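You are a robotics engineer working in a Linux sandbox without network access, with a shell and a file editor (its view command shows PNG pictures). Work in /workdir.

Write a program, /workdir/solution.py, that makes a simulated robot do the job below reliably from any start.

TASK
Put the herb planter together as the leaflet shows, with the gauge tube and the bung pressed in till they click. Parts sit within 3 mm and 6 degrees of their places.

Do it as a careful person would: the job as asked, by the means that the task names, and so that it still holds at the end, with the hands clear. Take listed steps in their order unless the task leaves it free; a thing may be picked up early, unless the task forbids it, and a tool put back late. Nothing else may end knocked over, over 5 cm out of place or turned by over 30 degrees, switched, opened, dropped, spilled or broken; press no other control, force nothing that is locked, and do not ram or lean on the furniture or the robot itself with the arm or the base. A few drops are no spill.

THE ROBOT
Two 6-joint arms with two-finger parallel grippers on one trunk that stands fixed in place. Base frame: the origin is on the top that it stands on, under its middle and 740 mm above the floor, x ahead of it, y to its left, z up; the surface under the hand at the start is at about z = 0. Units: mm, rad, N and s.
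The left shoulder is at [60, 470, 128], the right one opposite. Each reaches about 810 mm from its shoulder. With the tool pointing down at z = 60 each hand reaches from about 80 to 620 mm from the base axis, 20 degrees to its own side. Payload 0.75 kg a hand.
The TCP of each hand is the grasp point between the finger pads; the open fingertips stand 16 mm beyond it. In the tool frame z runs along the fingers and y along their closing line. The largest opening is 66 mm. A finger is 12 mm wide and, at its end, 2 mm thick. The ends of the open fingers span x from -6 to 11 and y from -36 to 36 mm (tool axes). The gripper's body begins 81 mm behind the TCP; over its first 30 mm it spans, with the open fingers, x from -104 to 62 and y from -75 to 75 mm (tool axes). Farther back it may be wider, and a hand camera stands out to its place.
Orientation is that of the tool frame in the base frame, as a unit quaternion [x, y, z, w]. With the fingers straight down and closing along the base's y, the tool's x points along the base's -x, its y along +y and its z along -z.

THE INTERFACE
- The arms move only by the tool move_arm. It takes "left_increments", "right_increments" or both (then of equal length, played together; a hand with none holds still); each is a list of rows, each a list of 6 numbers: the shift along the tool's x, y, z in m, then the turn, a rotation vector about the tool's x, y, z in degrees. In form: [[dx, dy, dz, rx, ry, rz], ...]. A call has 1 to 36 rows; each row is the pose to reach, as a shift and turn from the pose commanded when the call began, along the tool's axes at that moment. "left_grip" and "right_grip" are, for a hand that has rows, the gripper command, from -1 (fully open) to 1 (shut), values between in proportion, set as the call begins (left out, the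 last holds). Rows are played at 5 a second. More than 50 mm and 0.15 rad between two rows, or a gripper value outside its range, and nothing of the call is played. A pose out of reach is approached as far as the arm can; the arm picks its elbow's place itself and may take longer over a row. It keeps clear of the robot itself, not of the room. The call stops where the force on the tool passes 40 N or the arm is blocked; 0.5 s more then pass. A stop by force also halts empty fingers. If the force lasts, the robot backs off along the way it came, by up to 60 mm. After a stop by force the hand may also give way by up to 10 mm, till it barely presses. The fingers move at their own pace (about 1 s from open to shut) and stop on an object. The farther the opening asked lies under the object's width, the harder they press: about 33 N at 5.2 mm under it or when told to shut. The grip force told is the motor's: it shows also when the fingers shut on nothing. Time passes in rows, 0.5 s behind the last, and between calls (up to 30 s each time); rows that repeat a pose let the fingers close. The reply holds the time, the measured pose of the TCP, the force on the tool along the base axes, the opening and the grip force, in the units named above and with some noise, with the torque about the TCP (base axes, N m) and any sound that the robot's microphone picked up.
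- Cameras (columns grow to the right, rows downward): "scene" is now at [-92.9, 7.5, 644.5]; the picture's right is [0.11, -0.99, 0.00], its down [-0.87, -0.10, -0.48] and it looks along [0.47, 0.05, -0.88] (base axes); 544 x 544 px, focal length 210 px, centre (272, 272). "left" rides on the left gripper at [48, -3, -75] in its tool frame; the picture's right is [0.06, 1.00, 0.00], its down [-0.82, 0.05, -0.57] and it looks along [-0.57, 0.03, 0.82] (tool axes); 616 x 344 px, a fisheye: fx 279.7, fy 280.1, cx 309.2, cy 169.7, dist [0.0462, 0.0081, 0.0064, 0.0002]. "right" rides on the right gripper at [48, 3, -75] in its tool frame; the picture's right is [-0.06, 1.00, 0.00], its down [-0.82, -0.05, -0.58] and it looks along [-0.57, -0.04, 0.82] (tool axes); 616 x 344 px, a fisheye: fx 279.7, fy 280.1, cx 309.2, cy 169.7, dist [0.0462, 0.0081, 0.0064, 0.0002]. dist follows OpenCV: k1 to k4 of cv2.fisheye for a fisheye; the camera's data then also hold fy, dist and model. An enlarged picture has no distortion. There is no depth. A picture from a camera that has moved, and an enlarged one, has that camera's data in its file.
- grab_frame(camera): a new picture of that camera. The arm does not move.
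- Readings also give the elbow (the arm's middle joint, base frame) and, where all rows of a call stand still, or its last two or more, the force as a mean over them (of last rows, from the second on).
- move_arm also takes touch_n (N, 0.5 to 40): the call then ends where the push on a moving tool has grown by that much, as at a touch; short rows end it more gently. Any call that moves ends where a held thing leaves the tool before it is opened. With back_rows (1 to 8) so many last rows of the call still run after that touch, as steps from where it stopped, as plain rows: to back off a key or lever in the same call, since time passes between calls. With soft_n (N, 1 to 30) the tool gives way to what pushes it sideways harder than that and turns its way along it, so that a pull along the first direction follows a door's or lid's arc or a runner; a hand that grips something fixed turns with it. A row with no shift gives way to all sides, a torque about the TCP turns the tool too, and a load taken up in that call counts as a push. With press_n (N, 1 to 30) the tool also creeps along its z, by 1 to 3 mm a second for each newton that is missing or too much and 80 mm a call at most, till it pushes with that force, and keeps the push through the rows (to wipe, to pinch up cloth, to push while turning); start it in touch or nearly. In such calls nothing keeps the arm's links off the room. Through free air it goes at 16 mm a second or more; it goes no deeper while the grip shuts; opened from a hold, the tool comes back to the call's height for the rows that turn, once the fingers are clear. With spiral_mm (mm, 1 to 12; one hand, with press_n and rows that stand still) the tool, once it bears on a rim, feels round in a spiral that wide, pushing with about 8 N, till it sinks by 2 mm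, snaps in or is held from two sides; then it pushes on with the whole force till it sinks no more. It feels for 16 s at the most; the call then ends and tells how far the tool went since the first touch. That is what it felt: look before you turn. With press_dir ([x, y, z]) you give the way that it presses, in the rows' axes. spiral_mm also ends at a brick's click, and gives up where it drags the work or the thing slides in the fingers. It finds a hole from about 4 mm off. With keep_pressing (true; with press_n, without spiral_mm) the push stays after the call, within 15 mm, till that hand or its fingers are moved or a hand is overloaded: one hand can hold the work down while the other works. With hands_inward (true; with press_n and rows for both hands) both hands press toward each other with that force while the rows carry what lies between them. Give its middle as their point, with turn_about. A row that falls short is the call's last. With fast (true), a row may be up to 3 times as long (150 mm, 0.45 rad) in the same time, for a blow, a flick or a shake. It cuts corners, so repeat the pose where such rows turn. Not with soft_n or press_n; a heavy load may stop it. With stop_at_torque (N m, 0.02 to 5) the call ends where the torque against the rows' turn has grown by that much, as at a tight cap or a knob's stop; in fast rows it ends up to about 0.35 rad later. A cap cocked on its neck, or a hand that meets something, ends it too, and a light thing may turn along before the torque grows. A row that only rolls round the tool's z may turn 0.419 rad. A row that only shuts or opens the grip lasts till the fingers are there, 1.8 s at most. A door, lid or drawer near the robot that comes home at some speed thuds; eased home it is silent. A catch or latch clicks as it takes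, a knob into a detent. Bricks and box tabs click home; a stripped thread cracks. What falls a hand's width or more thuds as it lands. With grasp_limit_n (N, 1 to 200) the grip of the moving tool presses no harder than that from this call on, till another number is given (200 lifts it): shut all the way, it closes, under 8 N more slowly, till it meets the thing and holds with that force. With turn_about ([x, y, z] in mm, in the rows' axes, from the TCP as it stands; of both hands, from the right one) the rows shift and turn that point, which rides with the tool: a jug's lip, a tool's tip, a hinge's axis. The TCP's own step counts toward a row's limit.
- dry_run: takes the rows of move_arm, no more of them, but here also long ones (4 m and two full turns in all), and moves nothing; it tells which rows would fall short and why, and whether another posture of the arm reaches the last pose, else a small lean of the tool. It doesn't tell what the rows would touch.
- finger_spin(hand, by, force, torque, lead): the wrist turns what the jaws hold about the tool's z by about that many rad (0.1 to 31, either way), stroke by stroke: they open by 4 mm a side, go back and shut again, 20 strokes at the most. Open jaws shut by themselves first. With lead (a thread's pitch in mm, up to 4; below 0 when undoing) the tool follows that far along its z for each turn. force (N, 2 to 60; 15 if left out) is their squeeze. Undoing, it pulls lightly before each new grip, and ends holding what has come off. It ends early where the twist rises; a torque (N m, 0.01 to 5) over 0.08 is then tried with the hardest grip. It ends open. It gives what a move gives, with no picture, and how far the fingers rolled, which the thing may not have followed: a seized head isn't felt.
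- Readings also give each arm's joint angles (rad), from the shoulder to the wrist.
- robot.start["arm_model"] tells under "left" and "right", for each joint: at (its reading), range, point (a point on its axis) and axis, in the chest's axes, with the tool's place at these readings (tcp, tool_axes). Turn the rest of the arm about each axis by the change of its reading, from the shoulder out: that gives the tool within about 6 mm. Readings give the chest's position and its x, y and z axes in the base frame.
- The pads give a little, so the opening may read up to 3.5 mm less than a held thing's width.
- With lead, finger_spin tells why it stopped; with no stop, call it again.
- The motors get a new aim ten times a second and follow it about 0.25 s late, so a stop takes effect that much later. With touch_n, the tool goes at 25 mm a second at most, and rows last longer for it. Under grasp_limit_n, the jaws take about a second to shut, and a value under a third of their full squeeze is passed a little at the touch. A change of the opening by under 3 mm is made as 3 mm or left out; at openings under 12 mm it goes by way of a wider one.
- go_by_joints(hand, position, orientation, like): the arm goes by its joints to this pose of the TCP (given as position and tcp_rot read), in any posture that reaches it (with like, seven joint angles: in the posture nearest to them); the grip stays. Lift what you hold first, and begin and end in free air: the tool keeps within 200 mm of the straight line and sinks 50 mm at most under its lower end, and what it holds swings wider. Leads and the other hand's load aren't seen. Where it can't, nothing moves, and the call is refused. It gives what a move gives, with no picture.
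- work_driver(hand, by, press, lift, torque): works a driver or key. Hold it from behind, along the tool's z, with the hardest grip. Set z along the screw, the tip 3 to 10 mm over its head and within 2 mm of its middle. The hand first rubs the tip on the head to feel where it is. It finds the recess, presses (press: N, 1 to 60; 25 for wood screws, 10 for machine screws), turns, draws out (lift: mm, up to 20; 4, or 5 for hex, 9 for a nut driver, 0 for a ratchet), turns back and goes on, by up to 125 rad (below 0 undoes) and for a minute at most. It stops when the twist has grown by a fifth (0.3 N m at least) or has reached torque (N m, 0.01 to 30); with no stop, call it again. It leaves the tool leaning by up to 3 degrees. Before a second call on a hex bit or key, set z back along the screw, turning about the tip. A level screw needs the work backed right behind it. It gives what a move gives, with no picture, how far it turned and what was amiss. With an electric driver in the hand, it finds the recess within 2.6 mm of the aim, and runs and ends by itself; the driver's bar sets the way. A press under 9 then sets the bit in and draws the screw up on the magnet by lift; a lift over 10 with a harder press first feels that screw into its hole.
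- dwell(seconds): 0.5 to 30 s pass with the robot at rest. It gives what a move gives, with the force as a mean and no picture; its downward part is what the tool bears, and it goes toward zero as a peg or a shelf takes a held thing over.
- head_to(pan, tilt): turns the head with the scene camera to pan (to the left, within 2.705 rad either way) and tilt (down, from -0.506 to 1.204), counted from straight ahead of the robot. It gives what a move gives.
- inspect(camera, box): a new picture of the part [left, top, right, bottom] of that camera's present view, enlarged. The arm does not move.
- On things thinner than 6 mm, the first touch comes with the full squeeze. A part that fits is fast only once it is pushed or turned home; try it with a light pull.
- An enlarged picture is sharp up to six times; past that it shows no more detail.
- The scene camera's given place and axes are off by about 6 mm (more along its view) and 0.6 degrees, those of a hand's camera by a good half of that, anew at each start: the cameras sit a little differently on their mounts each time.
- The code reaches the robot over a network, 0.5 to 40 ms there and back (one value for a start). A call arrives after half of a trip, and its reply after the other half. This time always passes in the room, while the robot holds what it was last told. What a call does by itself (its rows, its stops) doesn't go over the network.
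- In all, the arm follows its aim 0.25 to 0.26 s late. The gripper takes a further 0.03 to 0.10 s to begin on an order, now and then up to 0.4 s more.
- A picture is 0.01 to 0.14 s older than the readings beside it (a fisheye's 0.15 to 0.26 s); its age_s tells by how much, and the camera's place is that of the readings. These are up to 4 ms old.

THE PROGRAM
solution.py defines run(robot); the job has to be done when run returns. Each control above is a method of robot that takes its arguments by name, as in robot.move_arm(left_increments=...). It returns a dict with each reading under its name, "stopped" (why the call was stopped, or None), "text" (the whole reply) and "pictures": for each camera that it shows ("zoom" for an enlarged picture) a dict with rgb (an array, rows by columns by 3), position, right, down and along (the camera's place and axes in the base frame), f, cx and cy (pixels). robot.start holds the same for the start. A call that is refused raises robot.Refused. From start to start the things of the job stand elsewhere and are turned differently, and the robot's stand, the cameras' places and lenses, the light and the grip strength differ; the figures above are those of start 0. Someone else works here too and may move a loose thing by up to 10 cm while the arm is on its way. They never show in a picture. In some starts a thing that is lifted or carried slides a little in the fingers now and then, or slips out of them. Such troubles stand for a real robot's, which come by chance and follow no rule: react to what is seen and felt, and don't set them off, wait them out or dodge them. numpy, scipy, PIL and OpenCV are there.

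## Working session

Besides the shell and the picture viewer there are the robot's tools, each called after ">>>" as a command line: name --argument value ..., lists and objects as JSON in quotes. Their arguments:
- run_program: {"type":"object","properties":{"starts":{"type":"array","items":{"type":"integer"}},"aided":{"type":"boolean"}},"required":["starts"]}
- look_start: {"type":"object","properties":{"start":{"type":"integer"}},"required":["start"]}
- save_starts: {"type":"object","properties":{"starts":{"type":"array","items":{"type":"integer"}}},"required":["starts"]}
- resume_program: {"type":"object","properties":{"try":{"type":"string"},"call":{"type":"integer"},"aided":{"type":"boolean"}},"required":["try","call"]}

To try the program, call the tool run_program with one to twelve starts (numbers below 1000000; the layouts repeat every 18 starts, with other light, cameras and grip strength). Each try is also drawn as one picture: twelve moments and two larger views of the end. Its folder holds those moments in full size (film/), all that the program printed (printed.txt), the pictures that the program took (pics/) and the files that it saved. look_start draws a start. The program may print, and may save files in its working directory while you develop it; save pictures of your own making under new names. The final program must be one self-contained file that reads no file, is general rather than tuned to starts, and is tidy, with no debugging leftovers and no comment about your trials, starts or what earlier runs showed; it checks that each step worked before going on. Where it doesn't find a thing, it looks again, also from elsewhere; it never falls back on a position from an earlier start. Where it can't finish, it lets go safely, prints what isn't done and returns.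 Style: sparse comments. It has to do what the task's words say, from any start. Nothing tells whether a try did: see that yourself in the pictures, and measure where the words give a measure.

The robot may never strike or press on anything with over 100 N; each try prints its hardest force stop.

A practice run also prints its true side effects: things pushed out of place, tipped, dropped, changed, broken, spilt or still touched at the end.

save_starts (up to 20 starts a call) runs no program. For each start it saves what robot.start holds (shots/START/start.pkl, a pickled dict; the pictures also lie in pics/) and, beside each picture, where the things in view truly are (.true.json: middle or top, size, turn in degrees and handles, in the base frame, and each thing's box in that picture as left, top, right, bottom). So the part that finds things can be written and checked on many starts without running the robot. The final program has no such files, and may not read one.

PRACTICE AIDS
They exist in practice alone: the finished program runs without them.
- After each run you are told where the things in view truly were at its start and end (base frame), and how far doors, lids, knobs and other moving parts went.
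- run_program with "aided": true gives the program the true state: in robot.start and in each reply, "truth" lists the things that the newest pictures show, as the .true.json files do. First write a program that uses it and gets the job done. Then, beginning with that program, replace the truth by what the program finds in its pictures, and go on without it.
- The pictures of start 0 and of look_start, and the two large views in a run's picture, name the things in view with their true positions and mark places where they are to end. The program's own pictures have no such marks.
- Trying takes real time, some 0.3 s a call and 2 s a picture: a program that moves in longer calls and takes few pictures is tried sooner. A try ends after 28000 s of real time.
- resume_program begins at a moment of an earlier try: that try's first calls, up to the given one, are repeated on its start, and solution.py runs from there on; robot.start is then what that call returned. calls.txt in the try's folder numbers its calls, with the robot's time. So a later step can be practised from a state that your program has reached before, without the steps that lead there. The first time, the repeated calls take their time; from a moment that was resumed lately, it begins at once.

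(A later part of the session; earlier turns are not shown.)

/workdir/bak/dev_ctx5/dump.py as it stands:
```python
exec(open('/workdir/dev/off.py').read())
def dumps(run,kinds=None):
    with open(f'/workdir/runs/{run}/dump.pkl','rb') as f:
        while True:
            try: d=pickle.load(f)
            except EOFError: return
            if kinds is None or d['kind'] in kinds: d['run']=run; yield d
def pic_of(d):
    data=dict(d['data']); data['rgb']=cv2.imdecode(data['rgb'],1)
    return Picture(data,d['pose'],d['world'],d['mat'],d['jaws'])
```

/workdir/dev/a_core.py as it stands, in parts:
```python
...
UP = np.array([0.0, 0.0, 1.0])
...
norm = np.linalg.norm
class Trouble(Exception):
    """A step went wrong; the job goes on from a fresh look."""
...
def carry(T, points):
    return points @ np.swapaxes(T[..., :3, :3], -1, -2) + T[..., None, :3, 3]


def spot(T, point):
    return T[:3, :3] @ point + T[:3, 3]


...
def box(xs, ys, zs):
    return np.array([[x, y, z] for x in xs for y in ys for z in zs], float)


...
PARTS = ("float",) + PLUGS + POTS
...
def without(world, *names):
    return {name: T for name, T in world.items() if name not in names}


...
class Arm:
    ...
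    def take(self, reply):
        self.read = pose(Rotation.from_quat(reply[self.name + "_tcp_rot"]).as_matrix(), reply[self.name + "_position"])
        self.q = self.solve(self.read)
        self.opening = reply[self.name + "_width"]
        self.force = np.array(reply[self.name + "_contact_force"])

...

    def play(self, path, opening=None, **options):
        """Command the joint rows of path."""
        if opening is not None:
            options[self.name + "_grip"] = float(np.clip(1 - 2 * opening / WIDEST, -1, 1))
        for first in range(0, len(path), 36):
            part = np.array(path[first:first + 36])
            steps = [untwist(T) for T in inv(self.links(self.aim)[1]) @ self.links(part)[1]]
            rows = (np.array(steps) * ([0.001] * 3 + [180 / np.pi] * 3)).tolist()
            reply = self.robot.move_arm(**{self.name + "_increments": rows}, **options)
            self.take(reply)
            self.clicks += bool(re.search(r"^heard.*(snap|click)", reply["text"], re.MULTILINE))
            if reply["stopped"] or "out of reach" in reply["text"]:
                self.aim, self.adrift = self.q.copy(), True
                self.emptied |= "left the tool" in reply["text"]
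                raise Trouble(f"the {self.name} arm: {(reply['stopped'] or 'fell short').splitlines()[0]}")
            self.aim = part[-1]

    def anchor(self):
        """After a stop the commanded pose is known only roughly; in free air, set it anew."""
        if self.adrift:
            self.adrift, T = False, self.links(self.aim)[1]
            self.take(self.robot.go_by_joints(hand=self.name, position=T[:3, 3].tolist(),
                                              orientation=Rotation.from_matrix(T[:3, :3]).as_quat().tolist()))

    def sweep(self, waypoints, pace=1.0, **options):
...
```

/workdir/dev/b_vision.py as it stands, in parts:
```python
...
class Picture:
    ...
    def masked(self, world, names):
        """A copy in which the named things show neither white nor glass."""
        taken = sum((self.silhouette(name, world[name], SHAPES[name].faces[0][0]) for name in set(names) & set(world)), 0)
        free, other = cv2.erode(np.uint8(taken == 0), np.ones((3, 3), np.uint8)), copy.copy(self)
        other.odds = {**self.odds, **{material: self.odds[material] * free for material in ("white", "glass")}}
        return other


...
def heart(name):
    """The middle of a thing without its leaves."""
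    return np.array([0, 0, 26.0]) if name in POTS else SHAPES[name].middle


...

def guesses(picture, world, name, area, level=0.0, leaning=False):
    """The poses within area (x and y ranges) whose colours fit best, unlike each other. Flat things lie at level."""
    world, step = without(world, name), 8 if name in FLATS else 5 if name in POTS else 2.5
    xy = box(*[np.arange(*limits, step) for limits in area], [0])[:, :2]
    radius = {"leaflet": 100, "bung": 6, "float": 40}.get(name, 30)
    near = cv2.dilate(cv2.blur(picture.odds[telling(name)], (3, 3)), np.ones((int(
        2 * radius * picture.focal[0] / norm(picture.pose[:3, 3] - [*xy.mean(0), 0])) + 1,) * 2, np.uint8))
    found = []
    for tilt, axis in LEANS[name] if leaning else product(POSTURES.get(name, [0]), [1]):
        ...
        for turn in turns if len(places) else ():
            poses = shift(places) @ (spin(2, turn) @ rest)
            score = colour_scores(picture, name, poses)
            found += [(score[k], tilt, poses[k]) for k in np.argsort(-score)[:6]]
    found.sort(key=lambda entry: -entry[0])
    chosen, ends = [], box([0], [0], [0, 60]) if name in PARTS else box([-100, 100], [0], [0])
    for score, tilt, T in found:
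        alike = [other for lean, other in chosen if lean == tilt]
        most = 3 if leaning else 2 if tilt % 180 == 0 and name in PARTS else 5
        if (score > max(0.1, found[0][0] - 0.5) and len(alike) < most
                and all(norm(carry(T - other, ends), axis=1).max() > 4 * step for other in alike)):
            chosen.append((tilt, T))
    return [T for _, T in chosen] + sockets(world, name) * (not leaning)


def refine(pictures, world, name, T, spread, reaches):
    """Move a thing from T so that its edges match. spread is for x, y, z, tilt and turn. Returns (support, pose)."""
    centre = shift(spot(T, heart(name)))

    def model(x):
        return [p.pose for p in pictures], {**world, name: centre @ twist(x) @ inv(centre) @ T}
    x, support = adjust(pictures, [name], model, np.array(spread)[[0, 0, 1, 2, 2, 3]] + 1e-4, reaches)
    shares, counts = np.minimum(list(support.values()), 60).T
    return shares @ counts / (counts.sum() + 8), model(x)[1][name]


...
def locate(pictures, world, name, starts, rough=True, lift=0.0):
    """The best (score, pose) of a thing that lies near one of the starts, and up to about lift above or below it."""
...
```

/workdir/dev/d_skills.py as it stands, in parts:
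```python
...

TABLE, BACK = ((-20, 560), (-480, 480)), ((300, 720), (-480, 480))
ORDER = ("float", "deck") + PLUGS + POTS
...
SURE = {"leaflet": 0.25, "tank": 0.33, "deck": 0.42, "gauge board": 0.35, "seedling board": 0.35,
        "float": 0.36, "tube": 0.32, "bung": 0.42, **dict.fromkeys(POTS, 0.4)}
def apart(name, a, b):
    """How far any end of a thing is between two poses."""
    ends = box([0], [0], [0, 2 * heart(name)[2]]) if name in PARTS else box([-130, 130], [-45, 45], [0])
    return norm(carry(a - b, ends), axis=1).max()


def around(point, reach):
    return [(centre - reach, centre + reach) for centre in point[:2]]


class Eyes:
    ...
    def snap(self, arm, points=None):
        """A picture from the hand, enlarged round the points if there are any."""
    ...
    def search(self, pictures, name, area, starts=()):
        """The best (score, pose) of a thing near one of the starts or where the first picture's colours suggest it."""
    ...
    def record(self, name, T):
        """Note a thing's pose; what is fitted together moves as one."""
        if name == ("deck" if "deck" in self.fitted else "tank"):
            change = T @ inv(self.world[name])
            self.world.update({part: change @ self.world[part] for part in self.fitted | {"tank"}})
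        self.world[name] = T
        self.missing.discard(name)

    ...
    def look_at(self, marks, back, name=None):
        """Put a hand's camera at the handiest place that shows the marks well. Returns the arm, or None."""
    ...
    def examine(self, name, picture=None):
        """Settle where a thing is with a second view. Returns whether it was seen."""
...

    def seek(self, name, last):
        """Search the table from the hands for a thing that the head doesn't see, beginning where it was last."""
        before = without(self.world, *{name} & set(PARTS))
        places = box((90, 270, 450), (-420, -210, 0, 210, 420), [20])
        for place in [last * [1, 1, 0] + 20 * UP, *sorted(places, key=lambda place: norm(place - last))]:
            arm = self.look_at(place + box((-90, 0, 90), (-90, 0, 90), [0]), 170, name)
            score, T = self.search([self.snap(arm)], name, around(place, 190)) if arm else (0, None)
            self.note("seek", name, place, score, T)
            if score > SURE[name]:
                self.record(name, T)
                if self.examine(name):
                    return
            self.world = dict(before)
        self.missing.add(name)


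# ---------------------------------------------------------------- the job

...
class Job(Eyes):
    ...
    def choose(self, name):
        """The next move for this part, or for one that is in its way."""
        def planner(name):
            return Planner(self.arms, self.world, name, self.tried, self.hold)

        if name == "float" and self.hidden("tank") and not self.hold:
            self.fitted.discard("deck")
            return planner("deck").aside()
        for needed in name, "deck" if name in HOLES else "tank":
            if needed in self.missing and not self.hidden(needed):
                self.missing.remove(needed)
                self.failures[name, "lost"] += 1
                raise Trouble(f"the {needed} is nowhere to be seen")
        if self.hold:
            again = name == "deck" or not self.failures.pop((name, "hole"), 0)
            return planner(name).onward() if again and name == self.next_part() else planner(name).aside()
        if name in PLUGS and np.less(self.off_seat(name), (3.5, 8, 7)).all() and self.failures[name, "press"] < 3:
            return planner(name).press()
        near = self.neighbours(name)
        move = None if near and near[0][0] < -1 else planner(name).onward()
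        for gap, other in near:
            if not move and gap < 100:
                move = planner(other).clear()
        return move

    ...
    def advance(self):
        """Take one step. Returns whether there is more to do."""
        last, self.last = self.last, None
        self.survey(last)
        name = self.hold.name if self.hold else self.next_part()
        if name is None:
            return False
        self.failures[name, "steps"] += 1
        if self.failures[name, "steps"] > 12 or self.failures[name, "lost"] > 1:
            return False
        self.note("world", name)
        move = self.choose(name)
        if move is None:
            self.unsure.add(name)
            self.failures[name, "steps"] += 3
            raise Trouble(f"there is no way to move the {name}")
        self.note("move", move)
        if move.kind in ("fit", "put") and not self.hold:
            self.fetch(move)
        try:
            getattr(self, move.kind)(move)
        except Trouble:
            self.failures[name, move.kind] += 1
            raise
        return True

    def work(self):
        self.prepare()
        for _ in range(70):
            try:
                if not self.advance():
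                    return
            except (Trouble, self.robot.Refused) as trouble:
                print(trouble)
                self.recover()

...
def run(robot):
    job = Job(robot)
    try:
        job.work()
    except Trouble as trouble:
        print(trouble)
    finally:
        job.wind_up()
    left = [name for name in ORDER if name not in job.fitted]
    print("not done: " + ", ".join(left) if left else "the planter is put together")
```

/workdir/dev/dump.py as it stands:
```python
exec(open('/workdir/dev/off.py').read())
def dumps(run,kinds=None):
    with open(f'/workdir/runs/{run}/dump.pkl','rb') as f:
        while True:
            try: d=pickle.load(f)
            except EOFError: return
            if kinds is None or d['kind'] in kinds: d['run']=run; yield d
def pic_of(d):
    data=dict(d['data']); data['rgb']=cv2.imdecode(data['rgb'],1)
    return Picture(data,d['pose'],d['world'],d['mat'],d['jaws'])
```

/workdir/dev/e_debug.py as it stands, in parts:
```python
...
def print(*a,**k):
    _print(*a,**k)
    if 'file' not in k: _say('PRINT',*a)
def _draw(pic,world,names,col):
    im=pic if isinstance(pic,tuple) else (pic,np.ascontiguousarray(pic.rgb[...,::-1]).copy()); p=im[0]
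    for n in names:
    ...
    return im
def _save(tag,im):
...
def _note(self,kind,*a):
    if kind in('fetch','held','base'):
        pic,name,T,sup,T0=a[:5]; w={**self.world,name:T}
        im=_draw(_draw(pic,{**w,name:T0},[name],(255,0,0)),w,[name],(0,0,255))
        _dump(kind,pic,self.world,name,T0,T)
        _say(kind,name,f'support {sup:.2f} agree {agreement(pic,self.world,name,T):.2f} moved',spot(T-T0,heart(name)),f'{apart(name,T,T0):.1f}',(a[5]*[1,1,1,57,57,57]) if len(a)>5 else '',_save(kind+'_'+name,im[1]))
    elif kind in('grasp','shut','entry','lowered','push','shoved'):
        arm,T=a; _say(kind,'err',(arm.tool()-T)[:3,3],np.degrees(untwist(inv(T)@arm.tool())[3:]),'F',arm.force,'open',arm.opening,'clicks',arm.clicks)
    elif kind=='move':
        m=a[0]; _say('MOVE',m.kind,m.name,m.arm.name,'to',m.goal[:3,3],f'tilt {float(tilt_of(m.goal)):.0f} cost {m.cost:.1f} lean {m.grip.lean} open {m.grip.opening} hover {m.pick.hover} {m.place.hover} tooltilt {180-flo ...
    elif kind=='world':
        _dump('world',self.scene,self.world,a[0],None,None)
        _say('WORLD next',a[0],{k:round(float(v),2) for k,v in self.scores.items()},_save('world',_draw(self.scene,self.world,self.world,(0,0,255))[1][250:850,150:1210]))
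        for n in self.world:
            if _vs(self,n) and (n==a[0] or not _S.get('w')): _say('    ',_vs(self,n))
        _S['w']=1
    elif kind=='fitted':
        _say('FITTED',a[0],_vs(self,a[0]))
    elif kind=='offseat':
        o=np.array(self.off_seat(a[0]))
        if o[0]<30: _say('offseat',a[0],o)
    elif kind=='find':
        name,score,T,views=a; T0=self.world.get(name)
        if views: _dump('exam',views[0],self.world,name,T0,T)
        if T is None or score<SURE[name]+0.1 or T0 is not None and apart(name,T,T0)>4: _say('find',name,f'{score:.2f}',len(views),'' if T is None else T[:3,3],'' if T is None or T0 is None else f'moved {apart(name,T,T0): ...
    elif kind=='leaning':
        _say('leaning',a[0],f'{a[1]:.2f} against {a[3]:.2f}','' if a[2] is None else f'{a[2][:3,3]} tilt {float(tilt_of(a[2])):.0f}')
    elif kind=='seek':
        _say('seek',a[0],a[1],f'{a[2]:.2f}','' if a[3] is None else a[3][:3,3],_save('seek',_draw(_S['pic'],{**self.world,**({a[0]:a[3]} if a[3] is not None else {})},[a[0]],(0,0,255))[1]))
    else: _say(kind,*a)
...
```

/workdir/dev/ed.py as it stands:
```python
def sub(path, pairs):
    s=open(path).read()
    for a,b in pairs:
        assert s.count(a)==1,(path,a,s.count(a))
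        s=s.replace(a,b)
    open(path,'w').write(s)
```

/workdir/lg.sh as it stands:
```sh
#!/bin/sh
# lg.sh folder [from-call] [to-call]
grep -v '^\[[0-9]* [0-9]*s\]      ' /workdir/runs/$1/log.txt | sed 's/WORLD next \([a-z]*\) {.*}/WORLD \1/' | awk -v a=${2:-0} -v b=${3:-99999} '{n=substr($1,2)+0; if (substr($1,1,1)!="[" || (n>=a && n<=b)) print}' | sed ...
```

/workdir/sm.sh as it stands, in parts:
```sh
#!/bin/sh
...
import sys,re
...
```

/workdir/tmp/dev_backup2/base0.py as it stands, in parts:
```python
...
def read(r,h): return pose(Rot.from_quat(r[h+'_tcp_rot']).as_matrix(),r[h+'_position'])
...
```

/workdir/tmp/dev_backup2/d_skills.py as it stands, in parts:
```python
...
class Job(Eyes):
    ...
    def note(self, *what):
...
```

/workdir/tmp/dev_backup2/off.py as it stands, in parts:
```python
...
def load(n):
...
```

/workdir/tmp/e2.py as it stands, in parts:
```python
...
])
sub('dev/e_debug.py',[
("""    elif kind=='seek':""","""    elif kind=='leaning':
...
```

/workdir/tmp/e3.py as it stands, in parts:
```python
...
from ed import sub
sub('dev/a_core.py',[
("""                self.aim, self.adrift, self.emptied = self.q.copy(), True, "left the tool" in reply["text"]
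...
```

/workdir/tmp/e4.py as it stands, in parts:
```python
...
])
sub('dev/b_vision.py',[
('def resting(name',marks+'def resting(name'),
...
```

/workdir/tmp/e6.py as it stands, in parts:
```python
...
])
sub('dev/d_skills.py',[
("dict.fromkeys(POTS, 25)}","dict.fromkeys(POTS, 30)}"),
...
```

>>> run_program --starts '[44,48,46,49]' --aided true

```text
start 44: the program ran to its end; ended at 875 s after 661 calls; force stops 0; side effects: none; picture: runs/023_start44/film.png
truly, at the start (base frame, mm): planter tank middle [227.0, -32.0, 30.0], turned -92.0 degrees; planter deck middle [376.0, -31.0, 7.0], turned -95.0 degrees; basil seedling middle [280.0, 181.0, 62.0], turned 93.0 degrees; chive seedling middle [422.0, 299.0, 27.0], turned -52.0 degrees; cress seedling middle [191.0, 177.0, 62.0], turned 24.0 degrees; level float middle [136.0, -225.0, 12.0], turned 86.0 degrees; gauge tube middle [303.0, -249.0, 43.0], turned -91.0 degrees; filler bung middle [395.0, -186.0, 12.0], turned 177.0 degrees; seedling board middle [304.0, 189.0, 9.0], turned -84.0 degrees; gauge board middle [303.0, -249.0, 9.0], turned -91.0 degrees; planter leaflet middle [556.0, -33.0, 133.0], turned -93.0 degrees
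truly, at the end (base frame, mm): planter tank middle [217.0, -21.0, 30.0], turned -93.0 degrees; planter deck middle [217.0, -21.0, 60.0], turned -93.0 degrees; basil seedling middle [222.0, 72.0, 70.0], turned 93.0 degrees; chive seedling middle [217.0, 6.0, 70.0], turned -36.0 degrees; cress seedling middle [215.0, -59.0, 70.0], turned -31.0 degrees; level float middle [231.0, -127.0, 49.0], turned 142.0 degrees; gauge tube middle [232.0, -127.0, 91.0], turned -159.0 degrees; filler bung middle [190.0, -125.0, 69.0], turned 177.0 degrees; gauge board middle [302.0, -250.0, 9.0], turned -91.0 degrees; seedling board middle [304.0, 189.0, 9.0], turned -84.0 degrees
the held thing left the tool
the held thing left the tool
the held thing left the tool
the held thing left the tool
the planter is put together

start 48: the program ran to its end; ended at 1252 s after 964 calls; force stops 0; side effects: none; picture: runs/023_start48/film.png
truly, at the start (base frame, mm): planter tank middle [277.0, 19.0, 30.0], turned -90.0 degrees; planter deck middle [391.0, 22.0, 7.0], turned -91.0 degrees; basil seedling middle [268.0, 382.0, 27.0], turned -179.0 degrees; chive seedling middle [405.0, 211.0, 62.0], turned 26.0 degrees; cress seedling middle [165.0, 172.0, 27.0], turned -61.0 degrees; level float middle [403.0, -100.0, 17.0], turned -3.0 degrees; gauge tube middle [274.0, -131.0, 13.0], turned 85.0 degrees; filler bung middle [268.0, -196.0, 21.0], turned -90.0 degrees; gauge board middle [338.0, -196.0, 9.0], turned -90.0 degrees; planter leaflet middle [604.0, 49.0, 133.0], turned -94.0 degrees; seedling board middle [335.0, 240.0, 9.0], turned -90.0 degrees
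truly, at the end (base frame, mm): planter tank middle [276.0, 20.0, 30.0], turned -90.0 degrees; planter deck middle [275.0, 19.0, 60.0], turned -90.0 degrees; basil seedling middle [275.0, 110.0, 70.0], turned 77.0 degrees; chive seedling middle [275.0, 46.0, 70.0], turned -127.0 degrees; cress seedling middle [276.0, -19.0, 70.0], turned -10.0 degrees; level float middle [297.0, -85.0, 49.0], turned 30.0 degrees; gauge tube middle [296.0, -86.0, 91.0], turned 34.0 degrees; filler bung middle [254.0, -86.0, 69.0], turned 5.0 degrees; seedling board middle [335.0, 240.0, 9.0], turned -90.0 degrees; gauge board middle [339.0, -195.0, 9.0], turned -91.0 degrees
the held thing left the tool
the held thing left the tool
the held thing left the tool
the held thing left the tool
the left arm: fell short
the planter is put together

start 46: the program ran to its end; ended at 1219 s after 851 calls; force stops 0; side effects: none; picture: runs/023_start46/film.png
truly, at the start (base frame, mm): planter tank middle [166.0, 79.0, 30.0], turned -89.0 degrees; planter deck middle [291.0, 83.0, 7.0], turned -89.0 degrees; basil seedling middle [336.0, 384.0, 27.0], turned -19.0 degrees; chive seedling middle [407.0, 203.0, 27.0], turned 111.0 degrees; cress seedling middle [152.0, 290.0, 62.0], turned -90.0 degrees; level float middle [161.0, -86.0, 45.0], turned 55.0 degrees; gauge tube middle [235.0, -145.0, 43.0], turned -90.0 degrees; filler bung middle [108.0, -161.0, 12.0], turned 92.0 degrees; seedling board middle [235.0, 290.0, 9.0], turned -90.0 degrees; gauge board middle [235.0, -145.0, 9.0], turned -90.0 degrees
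truly, at the end (base frame, mm): planter tank middle [176.0, 78.0, 30.0], turned -87.0 degrees; planter deck middle [175.0, 78.0, 60.0], turned -87.0 degrees; basil seedling middle [261.0, 54.0, 27.0], turned -154.0 degrees; chive seedling middle [172.0, 105.0, 70.0], turned -10.0 degrees; cress seedling middle [-48.0, -290.0, 27.0], turned -27.0 degrees; level float middle [202.0, -26.0, 49.0], turned 1.0 degrees; gauge tube middle [201.0, -25.0, 91.0], turned -82.0 degrees; filler bung middle [159.0, -28.0, 69.0], turned 94.0 degrees; seedling board middle [235.0, 290.0, 9.0], turned -90.0 degrees; gauge board middle [235.0, -145.0, 9.0], turned -90.0 degrees
the held thing left the tool
the held thing left the tool
the cress is nowhere to be seen
the held thing left the tool
the held thing left the tool
the cress is nowhere to be seen
not done: cress, basil

start 49: the program ran to its end; ended at 1270 s after 957 calls; force stops 0; side effects: none; picture: runs/023_start49/film.png
truly, at the start (base frame, mm): planter tank middle [194.0, -15.0, 30.0], turned -84.0 degrees; planter deck middle [355.0, -42.0, 7.0], turned 94.0 degrees; basil seedling middle [285.0, 190.0, 62.0], turned -90.0 degrees; chive seedling middle [363.0, 169.0, 62.0], turned 93.0 degrees; cress seedling middle [189.0, 174.0, 62.0], turned -107.0 degrees; level float middle [311.0, -260.0, 63.0], turned 154.0 degrees; gauge tube middle [359.0, -192.0, 13.0], turned -99.0 degrees; filler bung middle [265.0, -181.0, 12.0], turned -4.0 degrees; planter leaflet middle [536.0, -29.0, 133.0], turned -86.0 degrees; gauge board middle [285.0, -245.0, 9.0], turned -90.0 degrees; seedling board middle [285.0, 190.0, 9.0], turned -90.0 degrees
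truly, at the end (base frame, mm): planter tank middle [194.0, -14.0, 30.0], turned -84.0 degrees; planter deck middle [194.0, -14.0, 60.0], turned -84.0 degrees; basil seedling middle [186.0, 76.0, 70.0], turned -76.0 degrees; chive seedling middle [192.0, 13.0, 70.0], turned 124.0 degrees; cress seedling middle [198.0, -53.0, 70.0], turned 134.0 degrees; level float middle [223.0, -117.0, 49.0], turned -177.0 degrees; gauge tube middle [225.0, -117.0, 91.0], turned -35.0 degrees; filler bung middle [183.0, -122.0, 70.0], turned 9.0 degrees; gauge board middle [285.0, -245.0, 9.0], turned -90.0 degrees; seedling board middle [285.0, 190.0, 9.0], turned -90.0 degrees
the held thing left the tool
the held thing left the tool
the held thing left the tool
the held thing left the tool
the planter is put together
```

```bash
cd /workdir; ./sm.sh 023_start46 023_start44 023_start48 | cut -c1-140 | grep -v "left the tool"; ./lg.sh 023_start46 440 600 130 | grep "cress\|MOVE" | grep -v seek | head -40
```

```text
== 023_start46
[67 142s] find cress 0.40 1 [150.5 289.4 18.8] moved 0.5 tilt 1
[101 197s] base tank support 0.50 agree 0.23 moved [-0.1 0.5 0. ] 0.5 d012_base_tank.jpg
[163 266s] PRINT DROP deck [165.5 78.1 125.3] seat [163.1 78.5 53.1]
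[443 594s] PRINT DROP cress [227.4 243.9 89.2] seat [163.9 40.1 26.1]
[456 608s] find cress 0.00 0 
[459 613s] find cress 0.00 1 
[459 613s] examine cress False cress err [ -86.8 -338. 104.7] tilt 3/77 z [-12.0, 67.0] d037_exam_cress.jpg
[462 617s] seek cress [227.9 243.6 20. ] 0.01 [341.7 389.2 -0. ] d038_seek.jpg
[465 620s] seek cress [270. 210. 20.] 0.00 d039_seek.jpg
[468 625s] seek cress [ 90. 210. 20.] 0.01 [158.2 169.5 26.1] d040_seek.jpg
[471 629s] seek cress [270. 420. 20.] 0.02 [335.8 391.4 0. ] d041_seek.jpg
[474 633s] seek cress [ 90. 420. 20.] 0.10 [249.8 555.6 15.4] d042_seek.jpg
[477 639s] seek cress [450. 210. 20.] 0.00 d043_seek.jpg
[481 646s] seek cress [270. 0. 20.] 0.00 d044_seek.jpg
[484 650s] seek cress [90. 0. 20.] 0.00 [167.8 40.3 26.1] d045_seek.jpg
[488 656s] seek cress [450. 420. 20.] 0.00 d046_seek.jpg
[492 664s] seek cress [450. 0. 20.] 0.00 d047_seek.jpg
[495 668s] seek cress [ 270. -210. 20.] 0.00 d048_seek.jpg
[498 671s] seek cress [ 90. -210. 20.] 0.00 d049_seek.jpg
[502 683s] seek cress [ 450. -210. 20.] 0.00 d050_seek.jpg
[505 688s] seek cress [ 270. -420. 20.] 0.00 d051_seek.jpg
[508 692s] seek cress [ 90. -420. 20.] 0.00 d052_seek.jpg
[511 696s] seek cress [ 450. -420. 20.] 0.00 d053_seek.jpg
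[511 696s] PRINT the cress is nowhere to be seen
[515 698s] find cress 0.00 0 
[515 698s] examine cress False d055_exam_cress.jpg
[518 704s] seek cress [163.3 78.1 20. ] 0.01 [157.7 170.6 26.1] d056_seek.jpg
[521 706s] seek cress [90. 0. 20.] 0.01 [169.9 40.6 26.1] d057_seek.jpg
[524 710s] seek cress [270. 0. 20.] 0.02 [161.9 165.2 26.1] d058_seek.jpg
[527 714s] seek cress [ 90. 210. 20.] 0.00 d059_seek.jpg
[530 717s] seek cress [270. 210. 20.] 0.03 [307.5 350.5 17.5] d060_seek.jpg
[533 724s] seek cress [450. 0. 20.] 0.00 d061_seek.jpg
[536 733s] seek cress [ 90. -210. 20.] 0.00 d062_seek.jpg
[540 743s] seek cress [ 270. -210. 20.] 0.00 d063_seek.jpg
[544 753s] seek cress [450. 210. 20.] 0.00 d064_seek.jpg
[547 758s] seek cress [ 90. 420. 20.] 0.18 [254. 555.5 13.2] d065_seek.jpg
[550 762s] seek cress [270. 420. 20.] 0.69 [291.2 539.8 20.5] d066_seek.jpg
[642 875s] PRINT DROP chive [299.8 77.1 24.1] seat [162.9 105.1 26.1]
[739 991s] PRINT DROP basil [197.4 226.2 98.3] seat [161.8 170.1 26.1]
[752 1004s] find cress 0.15 0 [ 4.3 -268.5 27.2] moved 389.3 tilt 90
[758 1021s] find cress 0.05 1 [205.4 37.3 26.6] moved 97.3 tilt 89
[758 1021s] examine cress False cress err [222.4 329.6 43.1] tilt 0/77 z [-15.0, 70.0] d084_exam_cress.jpg
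[761 1028s] seek cress [163.9 40.1 20. ] 0.01 [171. 38.6 26.1] d085_seek.jpg
[764 1031s] seek cress [90. 0. 20.] 0.18 [ -40.9 -165.7 17.8] d086_seek.jpg
[768 1043s] seek cress [270. 0. 20.] 0.07 [251.5 89.5 16.6] d087_seek.jpg
[771 1051s] seek cress [ 90. 210. 20.] 0.01 [171.8 167.2 26.1] d088_seek.jpg
[775 1060s] seek cress [270. 210. 20.] 0.00 d089_seek.jpg
[779 1066s] seek cress [ 90. -210. 20.] 0.01 [178. 41.7 26.2] d090_seek.jpg
[782 1070s] seek cress [ 270. -210. 20.] 0.03 [249.7 -49.8 17.3] d091_seek.jpg
[785 1078s] seek cress [450. 0. 20.] 0.03 [324.3 34.7 16.7] d092_seek.jpg
[789 1091s] seek cress [450. 210. 20.] 0.00 d093_seek.jpg
[793 1102s] seek cress [ 450. -210. 20.] 0.02 [259.7 -53.2 17.4] d094_seek.jpg
[797 1112s] seek cress [ 90. 420. 20.] 0.00 d095_seek.jpg
[800 1115s] seek cress [270. 420. 20.] 0.00 d096_seek.jpg
[804 1122s] seek cress [ 90. -420. 20.] 0.00 d097_seek.jpg
[807 1126s] seek cress [ 270. -420. 20.] 0.00 d098_seek.jpg
[811 1133s] seek cress [450. 420. 20.] 0.00 d099_seek.jpg
[815 1138s] seek cress [ 450. -420. 20.] 0.00 d100_seek.jpg
[819 1144s] PRINT the cress is nowhere to be seen
[823 1150s] find cress 0.10 0 [ -0.8 -267.8 27.6] 
[823 1150s] examine cress False d103_exam_cress.jpg
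[826 1157s] seek cress [172.3 77.2 20. ] 0.01 [162.9 169.9 26.1] d104_seek.jpg
[830 1165s] seek cress [90. 0. 20.] 0.01 [213. -28.3 27. ] d105_seek.jpg
[833 1170s] seek cress [270. 0. 20.] 0.02 [302.7 66.8 17.5] d106_seek.jpg
[836 1180s] seek cress [ 90. 210. 20.] 0.00 [171.5 169.4 26.1] d107_seek.jpg
[840 1190s] seek cress [270. 210. 20.] 0.00 d108_seek.jpg
[843 1197s] seek cress [450. 0. 20.] 0.00 d109_seek.jpg
[847 1207s] seek cress [ 90. -210. 20.] 0.52 [ -59.3 -246.4 17.3] d110_seek.jpg
[851 1219s] PRINT not done: cress, basil
fi:floa fi:deck fi:deck fi:tube pu:bung fi:bung fi:cres fi:cres pu:chiv fi:chiv fi:basi [851 1219s] END cpu 199
== 023_start44
[207 324s] PRINT DROP deck [237.3 -32.8 126.4] seat [228.1 -32.8 53.1]
[494 662s] PRINT DROP cress [225.7 -72. 57. ] seat [225.6 -72.3 26.1]
[533 720s] PRINT DROP chive [219.7 7.1 99.1] seat [220.5 5.7 26.1]
[644 851s] PRINT DROP basil [223.2 69.8 57.2] seat [223.4 70.6 26.1]
pu:floa fi:floa fi:deck fi:deck fi:tube pu:bung fi:bung fi:cres fi:chiv fi:chiv fi:basi [661 875s] END cpu 138
== 023_start48
[221 342s] TEXT heard: thud
[221 342s] PRINT DROP deck [336.6 26.4 131.2] seat [277.3 19.5 53.1]
[566 743s] PRINT DROP cress [277. -19. 24.9] seat [277.5 -18.9 26.1]
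[605 797s] PRINT DROP chive [316.3 102.8 99.9] seat [274.9 48.2 26.1]
[768 993s] PRINT DROP basil [275.6 177.4 96.9] seat [274.6 113.2 26.1]
[843 1099s] TEXT left hand out of reach, approached as far as the arm can: row 2 (row 2: the arm would meet the robot's body; short by 4.0 m
[843 1099s] PRINT the left arm: fell short
pu:floa fi:floa fi:deck fi:deck sh:tube pu:tube fi:tube fi:bung fi:cres fi:chiv pu:chiv fi:chiv fi:basi sh:basi pu:basi pu:basi fi:basi [964
[443 594s] PRINT DROP cress [227.4 243.9 89.2] seat [163.9 40.1 26.1]
[456 608s] leaning cress 0.02 against 0.01 [283.8 450.1 45.5] tilt 113
[456 608s] find cress 0.00 0 
[459 613s] leaning cress 0.00 against 0.02 
[459 613s] find cress 0.00 1 
[459 613s] examine cress False cress err [ -86.8 -338. 104.7] tilt 3/77 z [-12.0, 67.0] d037_exam_cress.jpg
[462 617s] leaning cress 0.01 against 0.01 [320.9 386.5 4.1] tilt 22
[465 620s] leaning cress 0.00 against 0.00 
[468 625s] leaning cress 0.00 against 0.01 
[471 629s] leaning cress 0.05 against 0.02 [327.3 340.4 19.1] tilt 73
[474 633s] leaning cress 0.14 against 0.10 [269. 485.7 53.7] tilt 136
[477 639s] leaning cress 0.00 against 0.00 
[481 646s] leaning cress 0.00 against 0.00 
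[484 650s] leaning cress 0.00 against 0.00 
[488 656s] leaning cress 0.00 against 0.00 
[492 664s] leaning cress 0.00 against 0.00 
[495 668s] leaning cress 0.00 against 0.00 
[498 671s] leaning cress 0.00 against 0.00 
[502 683s] leaning cress 0.00 against 0.00 
[505 688s] leaning cress 0.00 against 0.00 
[508 692s] leaning cress 0.00 against 0.00 
[511 696s] leaning cress 0.00 against 0.00 
[511 696s] WORLD cress d054_world.jpg
[511 696s] PRINT the cress is nowhere to be seen
[515 698s] leaning cress 0.02 against 0.01 [252.6 460.1 46.8] tilt 111
[515 698s] find cress 0.00 0 
[515 698s] examine cress False d055_exam_cress.jpg
[518 704s] leaning cress 0.00 against 0.01 
[521 706s] leaning cress 0.00 against 0.01 
[524 710s] leaning cress 0.00 against 0.02 
[527 714s] leaning cress 0.00 against 0.00 
[530 717s] leaning cress 0.05 against 0.03 [321.3 343. 20.4] tilt 68
[533 724s] leaning cress 0.00 against 0.00 
[536 733s] leaning cress 0.00 against 0.00 
[540 743s] leaning cress 0.00 against 0.00 
[544 753s] leaning cress 0.00 against 0.00 
[547 758s] leaning cress 0.21 against 0.18 [269.2 541.4 58.1] tilt 136
[553 767s] examine cress True [292. 540.7 18.7] moved 2.1 cress err [ 0. -2.1 1.6] tilt 77/77 z [-12.0, 67.0] d067_exam_cress.jpg
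[553 767s] WORLD cress d068_world.jpg
[553 767s] MOVE fit cress left to [163.9 40.1 26.1] tilt 0 cost 11.4 lean -30 open 66.0 hover 40 80 tooltilt 30
```

```bash
cd /workdir; ./lg.sh 023_start46 553 760 140 | grep -v "leaning\|^\[[0-9]* [0-9]*s\] \(grasp\|shut\|entry\)" | head -60; ls runs/023_start46/*world.jpg | tail -9
```

```text
[553 767s] examine cress True [292. 540.7 18.7] moved 2.1 cress err [ 0. -2.1 1.6] tilt 77/77 z [-12.0, 67.0] d067_exam_cress.jpg
[553 767s] WORLD cress d068_world.jpg
[553 767s] MOVE fit cress left to [163.9 40.1 26.1] tilt 0 cost 11.4 lean -30 open 66.0 hover 40 80 tooltilt 30
[556 774s] fetch cress support 0.82 agree 0.82 moved [ 0. 0.9 -1. ] 1.4 d069_fetch_cress.jpg
[578 800s] held cress support 0.83 agree 0.81 moved [0.1 0.1 0.1] 0.2 d070_held_cress.jpg
[578 800s] base deck support 0.78 agree 0.67 moved [ 0.3 -0.6 0.1] 0.7 d071_base_deck.jpg
[600 819s] lowered err [ 0.2 -0.7 -0.2] [ 0.2 -0.5 0.1] F [ 0.4 -1.5 0.4] open 52.2 clicks 0
[612 834s] examine cress True [165.4 39.2 26.8] moved 1.3 cress err [-3.2 -1. 0.8] tilt 1/0 z [26.0, 114.0] d072_exam_cress.jpg
[612 834s] offseat cress [1.5 0.7 0.8]
[612 834s] FITTED cress cress err [-4.1 0.1 0.1] tilt 0/0 z [26.0, 114.0]
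[612 834s] WORLD chive d073_world.jpg
[612 834s] MOVE put chive left to [300. 75. 0.] tilt 0 cost 14.7 lean -65 open 66.0 hover 100 40 tooltilt 65
[615 844s] fetch chive support 0.76 agree 0.84 moved [ 0.1 -0.1 -0.2] 0.4 d074_fetch_chive.jpg
[642 875s] PRINT DROP chive [299.8 77.1 24.1] seat [162.9 105.1 26.1]
[645 878s] PRINT the held thing left the tool
[655 889s] find chive 0.60 0 [296.1 89.9 0.4] moved 26.7 tilt 0
[658 896s] examine chive True [296.4 89.8 -0.1] moved 0.6 chive err [-2.6 -1.1 -0.1] tilt 0/0 z [0.0, 88.0] d075_exam_chive.jpg
[658 896s] WORLD chive d076_world.jpg
[658 896s] MOVE fit chive left to [162.9 105.1 26.1] tilt 0 cost 5.5 lean -5 open 66.0 hover 40 80 tooltilt 5
[661 905s] fetch chive support 0.80 agree 0.64 moved [ 0.5 -0. 0.1] 0.9 d077_fetch_chive.jpg
[686 930s] held chive support 0.77 agree 0.80 moved [-0. 0.1 -0.2] 0.3 d078_held_chive.jpg
[686 930s] base deck support 0.79 agree 0.36 moved [ 0. -1. 0.1] 1.0 d079_base_deck.jpg
[708 948s] lowered err [ 0.1 -1. -0.3] [0.5 0.3 0. ] F [ 1.1 -4.7 -0.4] open 52.5 clicks 0
[720 962s] examine chive True [163. 103.6 26.1] moved 0.7 chive err [-3. -1.5 0.1] tilt 0/0 z [26.0, 114.0] d080_exam_chive.jpg
[720 962s] offseat chive [1.6 0. 0.2]
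[720 962s] FITTED chive chive err [-3.1 0.1 0.1] tilt 0/0 z [26.0, 114.0]
[720 962s] WORLD basil d081_world.jpg
[720 962s] MOVE fit basil left to [161.8 170.1 26.1] tilt 0 cost 11.3 lean -35 open 66.0 hover 40 80 tooltilt 35
[723 969s] fetch basil support 0.83 agree 0.72 moved [-0. 0.3 -0.3] 0.4 d082_fetch_basil.jpg
[739 991s] PRINT DROP basil [197.4 226.2 98.3] seat [161.8 170.1 26.1]
[742 994s] PRINT the held thing left the tool
[752 1004s] find deck 0.71 0 [172.3 77.5 53.1] moved 14.3 tilt 0
[752 1004s] find cress 0.15 0 [ 4.3 -268.5 27.2] moved 389.3 tilt 90
[752 1004s] find basil 0.65 0 [244.7 93.7 17.4] moved 211.5 tilt 77
[755 1015s] examine deck True [172.3 77.2 53.1] moved 0.4 deck err [-2.7 -0.8 -0.4] tilt 0/0 z [53.0, 66.0] d083_exam_deck.jpg
[758 1021s] find cress 0.05 1 [205.4 37.3 26.6] moved 97.3 tilt 89
[758 1021s] examine cress False cress err [222.4 329.6 43.1] tilt 0/77 z [-15.0, 70.0] d084_exam_cress.jpg
runs/023_start46/d027_world.jpg
runs/023_start46/d031_world.jpg
runs/023_start46/d035_world.jpg
runs/023_start46/d054_world.jpg
runs/023_start46/d068_world.jpg
runs/023_start46/d073_world.jpg
runs/023_start46/d076_world.jpg
runs/023_start46/d081_world.jpg
runs/023_start46/d102_world.jpg
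```

```bash
cd /workdir; cat > tmp/e7.py <<'EOF'
import sys; sys.path.insert(0,'dev')
from ed import sub
s=open('dev/d_skills.py').read(); a=s.index('    def seek(self'); b=s.index('# ---------------------------------------------------------------- the job')
s=s[:a]+'''    def scan(self, name, last):
        """Pictures of the whole table, each with its area: from the head, then from the hands, beginning at last."""
        yield self.scene, EVERYWHERE
        places = box((90, 270, 450), (-420, -210, 0, 210, 420), [20])
        for place in [last * [1, 1, 0] + 20 * UP, *sorted(places, key=lambda place: norm(place - last))]:
            arm = self.look_at(place + box((-90, 0, 90), (-90, 0, 90), [0]), 170, name)
            if arm:
                yield self.snap(arm), around(place, 190)

    def seek(self, name, last):
        before = without(self.world, *{name} & set(PARTS))
        for picture, area in self.scan(name, last):
            score, T = self.search([picture], name, area)
            self.note("seek", name, np.mean(area, 1), score, T, picture)
            if score > SURE[name]:
                self.record(name, T)
                if self.examine(name):
                    return
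            self.world = dict(before)
        self.missing.add(name)


'''+s[b:]
open('dev/d_skills.py','w').write(s)
sub('dev/d_skills.py',[
("TABLE, BACK = ((-20, 560), (-480, 480)), ((300, 720), (-480, 480))","TABLE, BACK, EVERYWHERE = ((-20, 560), (-480, 480)), ((300, 720), (-480, 480)), ((-160, 680), (-640, 640))"),
("""                self.failures[name, "lost"] += 1
""","""                self.failures[name, "steps"] += 4
"""),
("""        if self.failures[name, "steps"] > 12 or self.failures[name, "lost"] > 1:""","""        if self.failures[name, "steps"] > 14:"""),
])
sub('dev/e_debug.py',[("_save('seek',_draw(_S['pic'],","_save('seek',_draw(a[4],")])
EOF
python3 tmp/e7.py; cat > tmp/a7.py <<'EOF'
exec(open('/workdir/dev/dump.py').read())
E=((-160, 680), (-640, 640))
for run in ['023_start46','020_start58']:
  for d in dumps(run,['world']):
    n=d['name']
    if n in('cress','basil') and d['call']>500:
        p=pic_of(d); W=without(d['world'],n); t=time.time(); s,T=locate([p],W,n,guesses(p,W,n,E)); print(run,d['call'],n,round(s,2),None if T is None else spot(T,heart(n)),d['truth'][n]['centre'],round(time.time()-t,1))
for run,d,ex in pickle.load(open('tmp/first.pkl','rb'))[::3]:
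    p=pic_of(d); o=run
    for n in PARTS:
        W=without(d['world'],n); q=p.masked(W,('tank','leaflet','float')) if n=='tube' else p
        s,T=locate([q],W,n,guesses(q,W,n,E)); o+=f" {n} {s:.2f}"+('' if T is not None and norm(spot(T,heart(n))-d['truth'][n]['centre'])<30 else ' WRONG')
    print(o)
EOF
python3 tmp/a7.py
```

```text
023_start46 511 cress 0.59 [306.77 563.21  22.9 ] [315.0, 579.0, 27.0] 1.3
023_start46 553 cress 0.61 [306.8  563.29  22.9 ] [315.0, 579.0, 27.0] 1.2
023_start46 720 basil 0.65 [331.97 365.8   22.98] [336.0, 384.0, 27.0] 1.6
023_start46 819 cress 0.51 [ -55.71 -273.04   26.55] [-48.0, -290.0, 27.0] 1.2
020_start58 550 basil 0.74 [178.75 323.38  44.5 ] [177.0, 325.0, 62.0] 1.5
020_start58 598 basil 0.55 [-95.66 380.58  23.16] [-115.0, 383.0, 27.0] 1.5
020_start58 604 basil 0.56 [-95.76 380.77  23.17] [-115.0, 383.0, 27.0] 1.1
020_start58 610 basil 0.54 [-95.78 380.95  23.08] [-115.0, 383.0, 27.0] 1.0
020_start58 616 basil 0.56 [-95.76 380.9   23.15] [-115.0, 383.0, 27.0] 1.1
020_start58 622 basil 0.56 [-95.8  380.97  23.14] [-115.0, 383.0, 27.0] 1.0
020_start58 628 basil 0.56 [-95.83 380.97  23.13] [-115.0, 383.0, 27.0] 1.6
020_start58 634 basil 0.56 [-95.85 381.06  23.13] [-115.0, 383.0, 27.0] 1.6
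020_start58 640 basil 0.58 [-95.89 381.11  23.17] [-115.0, 383.0, 27.0] 1.6
020_start58 646 basil 0.55 [-95.89 381.11  23.12] [-116.0, 383.0, 27.0] 1.6
020_start58 652 basil 0.55 [-95.94 381.13  23.14] [-116.0, 383.0, 27.0] 1.7
020_start58 658 basil 0.56 [-95.95 381.11  23.15] [-116.0, 383.0, 27.0] 1.7
016_start40 float 0.63 tube 0.59 bung 0.56 cress 0.74 chive 0.58 basil 0.73
016_start45 float 0.59 tube 0.22 WRONG bung 0.79 cress 0.63 chive 0.61 basil 0.53
017_start44 float 0.70 tube 0.58 bung 0.57 cress 0.65 chive 0.64 basil 0.59
018_start37 float 0.62 tube 0.62 bung 0.63 cress 0.56 chive 0.55 basil 0.66
018_start47 float 0.71 tube 0.51 bung 0.80 cress 0.68 chive 0.56 basil 0.72
018_start50 float 0.76 tube 0.69 bung 0.79 cress 0.65 chive 0.59 basil 0.61
018_start53 float 0.61 WRONG tube 0.57 bung 0.69 cress 0.72 chive 0.59 basil 0.68
020_start54 float 0.72 tube 0.58 bung 0.79 cress 0.68 chive 0.57 basil 0.69
020_start57 float 0.69 tube 0.58 bung 0.81 cress 0.68 chive 0.60 basil 0.69
021_start41 float 0.70 tube 0.60 bung 0.66 cress 0.65 chive 0.57 basil 0.57
021_start55 float 0.64 tube 0.53 bung 0.55 cress 0.63 chive 0.58 basil 0.60
```

```bash
cd /workdir; cat > tmp/a8.py <<'EOF'
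exec(open('/workdir/dev/dump.py').read())
TABLE=((-20,560),(-480,480))
L=[(run,d) for run,d,ex in pickle.load(open('tmp/first.pkl','rb'))]+[(r,next(dumps(r,['world']))) for r in('022_start45','022_start48','022_start41','023_start48','023_start49')]
for run,d in L:
    if d['truth']['tube']['tilt']<45: continue
    p=pic_of(d); W=without(d['world'],'tube'); q=p.masked(W,('tank','leaflet','float')); G=guesses(q,W,'tube',TABLE)
    R=[locate([q],W,'tube',[g]) for g in G]; s,T=max(R,key=lambda r:r[0]); ref=d['world']['tube']
    print(run,f'{s:.2f} apart {apart(T,ref):.1f}' if 0 else f"{s:.2f} off {norm(carry(T-ref,box([0],[0],[0,60])),axis=1).max():.1f}",'from ref',round(locate([q],W,'tube',[ref])[0],2),[round(r[0],2) for r in R])
EOF
python3 tmp/a8.py | sed 's/np.float64//g; s/[()]//g'
```

```text
016_start40 0.59 off 1.5 from ref 0.58 [0.59, 0.53, 0.32, 0.08, 0.3, 0.39, 0.09, 0.23, 0.26, 0.0, 0.05]
016_start41 0.59 off 0.5 from ref 0.59 [0.58, 0.59, 0.24, 0.49, 0.21, 0.07, 0.23, 0.2, 0.13, 0.0, 0.02]
016_start45 0.48 off 1.6 from ref 0.49 [0.19, 0.48, 0.22, 0.25, 0.31, 0.05, 0.09, 0.16, 0.24, 0.0, 0.03]
017_start40 0.57 off 1.3 from ref 0.53 [0.57, 0.31, 0.08, 0.42, 0.33, 0.27, 0.17, 0.1, 0.0, 0.05]
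018_start36 0.63 off 1.1 from ref 0.63 [0.63, 0.31, 0.45, 0.25, 0.23, 0.08, 0.05, 0.27, 0.16, 0.0, 0.06]
018_start37 0.63 off 2.6 from ref 0.61 [0.62, 0.63, 0.26, 0.28, 0.22, 0.34, 0.09, 0.16, 0.28, 0.01, 0.04]
018_start47 0.51 off 2.4 from ref 0.5 [0.51, 0.33, 0.18, 0.45, 0.26, 0.17, 0.13, 0.14, 0.05, 0.01, 0.03]
018_start48 0.52 off 1.4 from ref 0.52 [0.36, 0.52, 0.19, 0.3, 0.42, 0.16, 0.04, 0.17, 0.1, 0.0, 0.02]
018_start49 0.56 off 1.0 from ref 0.56 [0.56, 0.49, 0.29, 0.21, 0.27, 0.09, 0.2, 0.26, 0.07, 0.0, 0.04]
018_start53 0.57 off 1.2 from ref 0.57 [0.57, 0.37, 0.27, 0.44, 0.21, 0.33, 0.32, 0.0, 0.05]
019_start36 0.62 off 0.8 from ref 0.62 [0.62, 0.32, 0.62, 0.25, 0.62, 0.02, 0.07, 0.27, 0.0, 0.04]
019_start53 0.60 off 0.8 from ref 0.6 [0.6, 0.33, 0.35, 0.43, 0.22, 0.25, 0.35, 0.0, 0.05]
020_start54 0.58 off 0.5 from ref 0.57 [0.58, 0.36, 0.29, 0.57, 0.24, 0.11, 0.06, 0.15, 0.26, 0.0, 0.06]
020_start55 0.54 off 1.7 from ref 0.53 [0.54, 0.31, 0.29, 0.16, 0.28, 0.19, 0.16, 0.23, 0.0, 0.02]
020_start58 0.48 off 2.5 from ref 0.47 [0.48, 0.43, 0.35, 0.29, 0.13, 0.36, 0.2, 0.24, 0.1, 0.01, 0.04]
020_start59 0.66 off 0.5 from ref 0.66 [0.66, 0.24, 0.36, 0.18, 0.25, 0.22, 0.07, 0.05, 0.2, 0.0, 0.05]
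021_start41 0.60 off 0.4 from ref 0.6 [0.6, 0.6, 0.33, 0.3, 0.19, 0.06, 0.0, 0.23, 0.05, 0.0, 0.02]
021_start45 0.39 off 386.8 from ref 0.0 [0.25, 0.39, 0.35, 0.3, 0.26, 0.18, 0.08, 0.04, 0.2, 0.0, 0.03]
021_start55 0.53 off 1.2 from ref 0.51 [0.53, 0.3, 0.16, 0.28, 0.28, 0.31, 0.13, 0.24, 0.0, 0.03]
021_start58 0.47 off 2.3 from ref 0.48 [0.47, 0.44, 0.34, 0.28, 0.07, 0.29, 0.17, 0.22, 0.14, 0.01, 0.05]
022_start45 0.50 off 1.2 from ref 0.5 [0.22, 0.5, 0.26, 0.37, 0.28, 0.17, 0.07, 0.24, 0.05, 0.0, 0.03]
022_start48 0.54 off 1.3 from ref 0.53 [0.38, 0.54, 0.16, 0.21, 0.26, 0.15, 0.15, 0.04, 0.0, 0.03]
022_start41 0.58 off 0.5 from ref 0.58 [0.58, 0.35, 0.58, 0.32, 0.21, 0.0, 0.08, 0.24, 0.18, 0.0, 0.02]
023_start48 0.52 off 1.3 from ref 0.53 [0.29, 0.52, 0.34, 0.21, 0.18, 0.13, 0.04, 0.17, 0.03, 0.0, 0.04]
023_start49 0.55 off 1.2 from ref 0.55 [0.55, 0.39, 0.22, 0.3, 0.3, 0.09, 0.24, 0.18, 0.04, 0.0, 0.04]
```

```bash
cd /workdir; cat > tmp/a9.py <<'EOF'
exec(open('/workdir/dev/dump.py').read())
src=open('dev/b_vision.py').read(); a=src.index('def guesses('); b=src.index('def refine(')
L=[(run,d) for run,d,ex in pickle.load(open('tmp/first.pkl','rb')) if run in('016_start45','021_start45','018_start48','020_start58','018_start47','020_start55')]+[(r,next(dumps(r,['world']))) for r in('022_start45','023_start48')]
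P=[(run,d,pic_of(d)) for run,d in L]
for most,k in ((5,4),(10,2),(10,3)):
    exec(src[a:b].replace('name in PARTS else 5\n',f'name in PARTS else {most}\n').replace('> 4 * step',f'> {k} * step')); rng=np.random.default_rng(0); o=[]; t=time.time()
    for run,d,p in P:
        W=without(d['world'],'tube'); q=p.masked(W,('tank','leaflet','float')); c=np.array(d['truth']['tube']['centre']); r=[]
        for _ in range(6):
            u=rng.uniform(0,2.5,2); s,T=locate([q],W,'tube',guesses(q,W,'tube',((c[0]-100+u[0],c[0]+100),(c[1]-100+u[1],c[1]+100)))); r.append(round(100*s))
        o.append(r)
    print(most,k,o,round(time.time()-t))
EOF
python3 tmp/a9.py
```

```text
5 4 [[49, 48, 45, 49, 48, 49], [42, 51, 51, 51, 42, 51], [52, 52, 52, 52, 51, 52], [54, 54, 54, 54, 54, 53], [42, 48, 49, 48, 43, 48], [39, 48, 49, 40, 39, 39], [49, 50, 49, 50, 50, 50], [52, 52, 52, 52, 52, 52]] 49
10 2 [[49, 48, 49, 49, 48, 49], [50, 51, 51, 51, 50, 51], [52, 52, 54, 52, 52, 52], [54, 54, 54, 54, 54, 54], [40, 48, 49, 48, 43, 48], [39, 48, 49, 42, 39, 42], [49, 50, 49, 50, 50, 50], [52, 52, 58, 58, 52, 52]] 74
10 3 [[49, 48, 45, 49, 48, 49], [51, 51, 51, 51, 51, 51], [52, 52, 54, 52, 52, 52], [54, 54, 54, 54, 54, 53], [42, 48, 49, 48, 43, 48], [39, 48, 49, 40, 39, 39], [49, 50, 49, 50, 50, 50], [58, 52, 58, 58, 58, 58]] 59
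```

```bash
cd /workdir; cat > tmp/e8.py <<'EOF'
import sys; sys.path.insert(0,'dev')
from ed import sub
sub('dev/b_vision.py',[("name in PARTS else 5\n","name in PARTS else 8\n"),("> 4 * step","> 3 * step")])
sub('dev/a_core.py',[
('''    def play(self, path, opening=None, **options):
''','''    def call(self, control, **arguments):
        try:
            reply = control(**arguments)
        except self.robot.Refused as refusal:
            raise Trouble(f"the {self.name} arm: {refusal}") from refusal
        self.take(reply)
        return reply

    def play(self, path, opening=None, **options):
'''),
("""            reply = self.robot.move_arm(**{self.name + "_increments": rows}, **options)
            self.take(reply)
""","""            reply = self.call(self.robot.move_arm, **{self.name + "_increments": rows}, **options)
"""),
("""            self.take(self.robot.go_by_joints(hand=self.name, position=T[:3, 3].tolist(),
                                              orientation=Rotation.from_matrix(T[:3, :3]).as_quat().tolist()))
""","""            self.call(self.robot.go_by_joints, hand=self.name, position=T[:3, 3].tolist(),
                      orientation=Rotation.from_matrix(T[:3, :3]).as_quat().tolist())
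"""),
])
sub('dev/d_skills.py',[("except (Trouble, self.robot.Refused) as trouble:","except Trouble as trouble:")])
EOF
python3 tmp/e8.py; cat > final.sh <<'EOF'
#!/bin/sh
cd /workdir && cat dev/a_core.py dev/b_vision.py dev/c_plan.py dev/d_skills.py | grep -v '^ *self\.note(' > solution.py && python3 -c "import ast;ast.parse(open('solution.py').read())" && wc solution.py
EOF
chmod +x final.sh; ./final.sh; python3 -m pyflakes solution.py 2>&1 | head; awk 'length>125{print FILENAME":"NR": "length}' solution.py | wc -l; python3 - <<'EOF'
import ast,re,collections
s=open('/workdir/solution.py').read(); t=ast.parse(s)
names=set()
for n in ast.walk(t):
    if isinstance(n,(ast.FunctionDef,ast.ClassDef)): names.add(n.name)
    if isinstance(n,ast.Name) and isinstance(n.ctx,ast.Store): names.add(n.id)
    if isinstance(n,ast.Attribute) and isinstance(n.ctx,ast.Store): names.add(n.attr)
    if isinstance(n,ast.alias): names.add(n.asname or n.name)
print([n for n in names if len(re.findall(r'\b'+n+r'\b',s))<2])
for f in ast.walk(t):
    if isinstance(f,ast.FunctionDef):
        st={n.id for n in ast.walk(f) if isinstance(n,ast.Name) and isinstance(n.ctx,ast.Store)}|{a.arg for a in f.args.args}
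        ld={n.id for n in ast.walk(f) if isinstance(n,ast.Name) and isinstance(n.ctx,ast.Load)}
        if st-ld-{'_','self'}: print(f.name,st-ld-{'_','self'})
print(max(map(len,s.split('\n'))))
EOF
awk 'length>120{print NR": "$0}' solution.py | cut -c1-60 | wc -l
```

```text
 1745 11323 89095 solution.py
python3.13: No module named pyflakes
10
['run']
fetch {'tool'}
132
28
```

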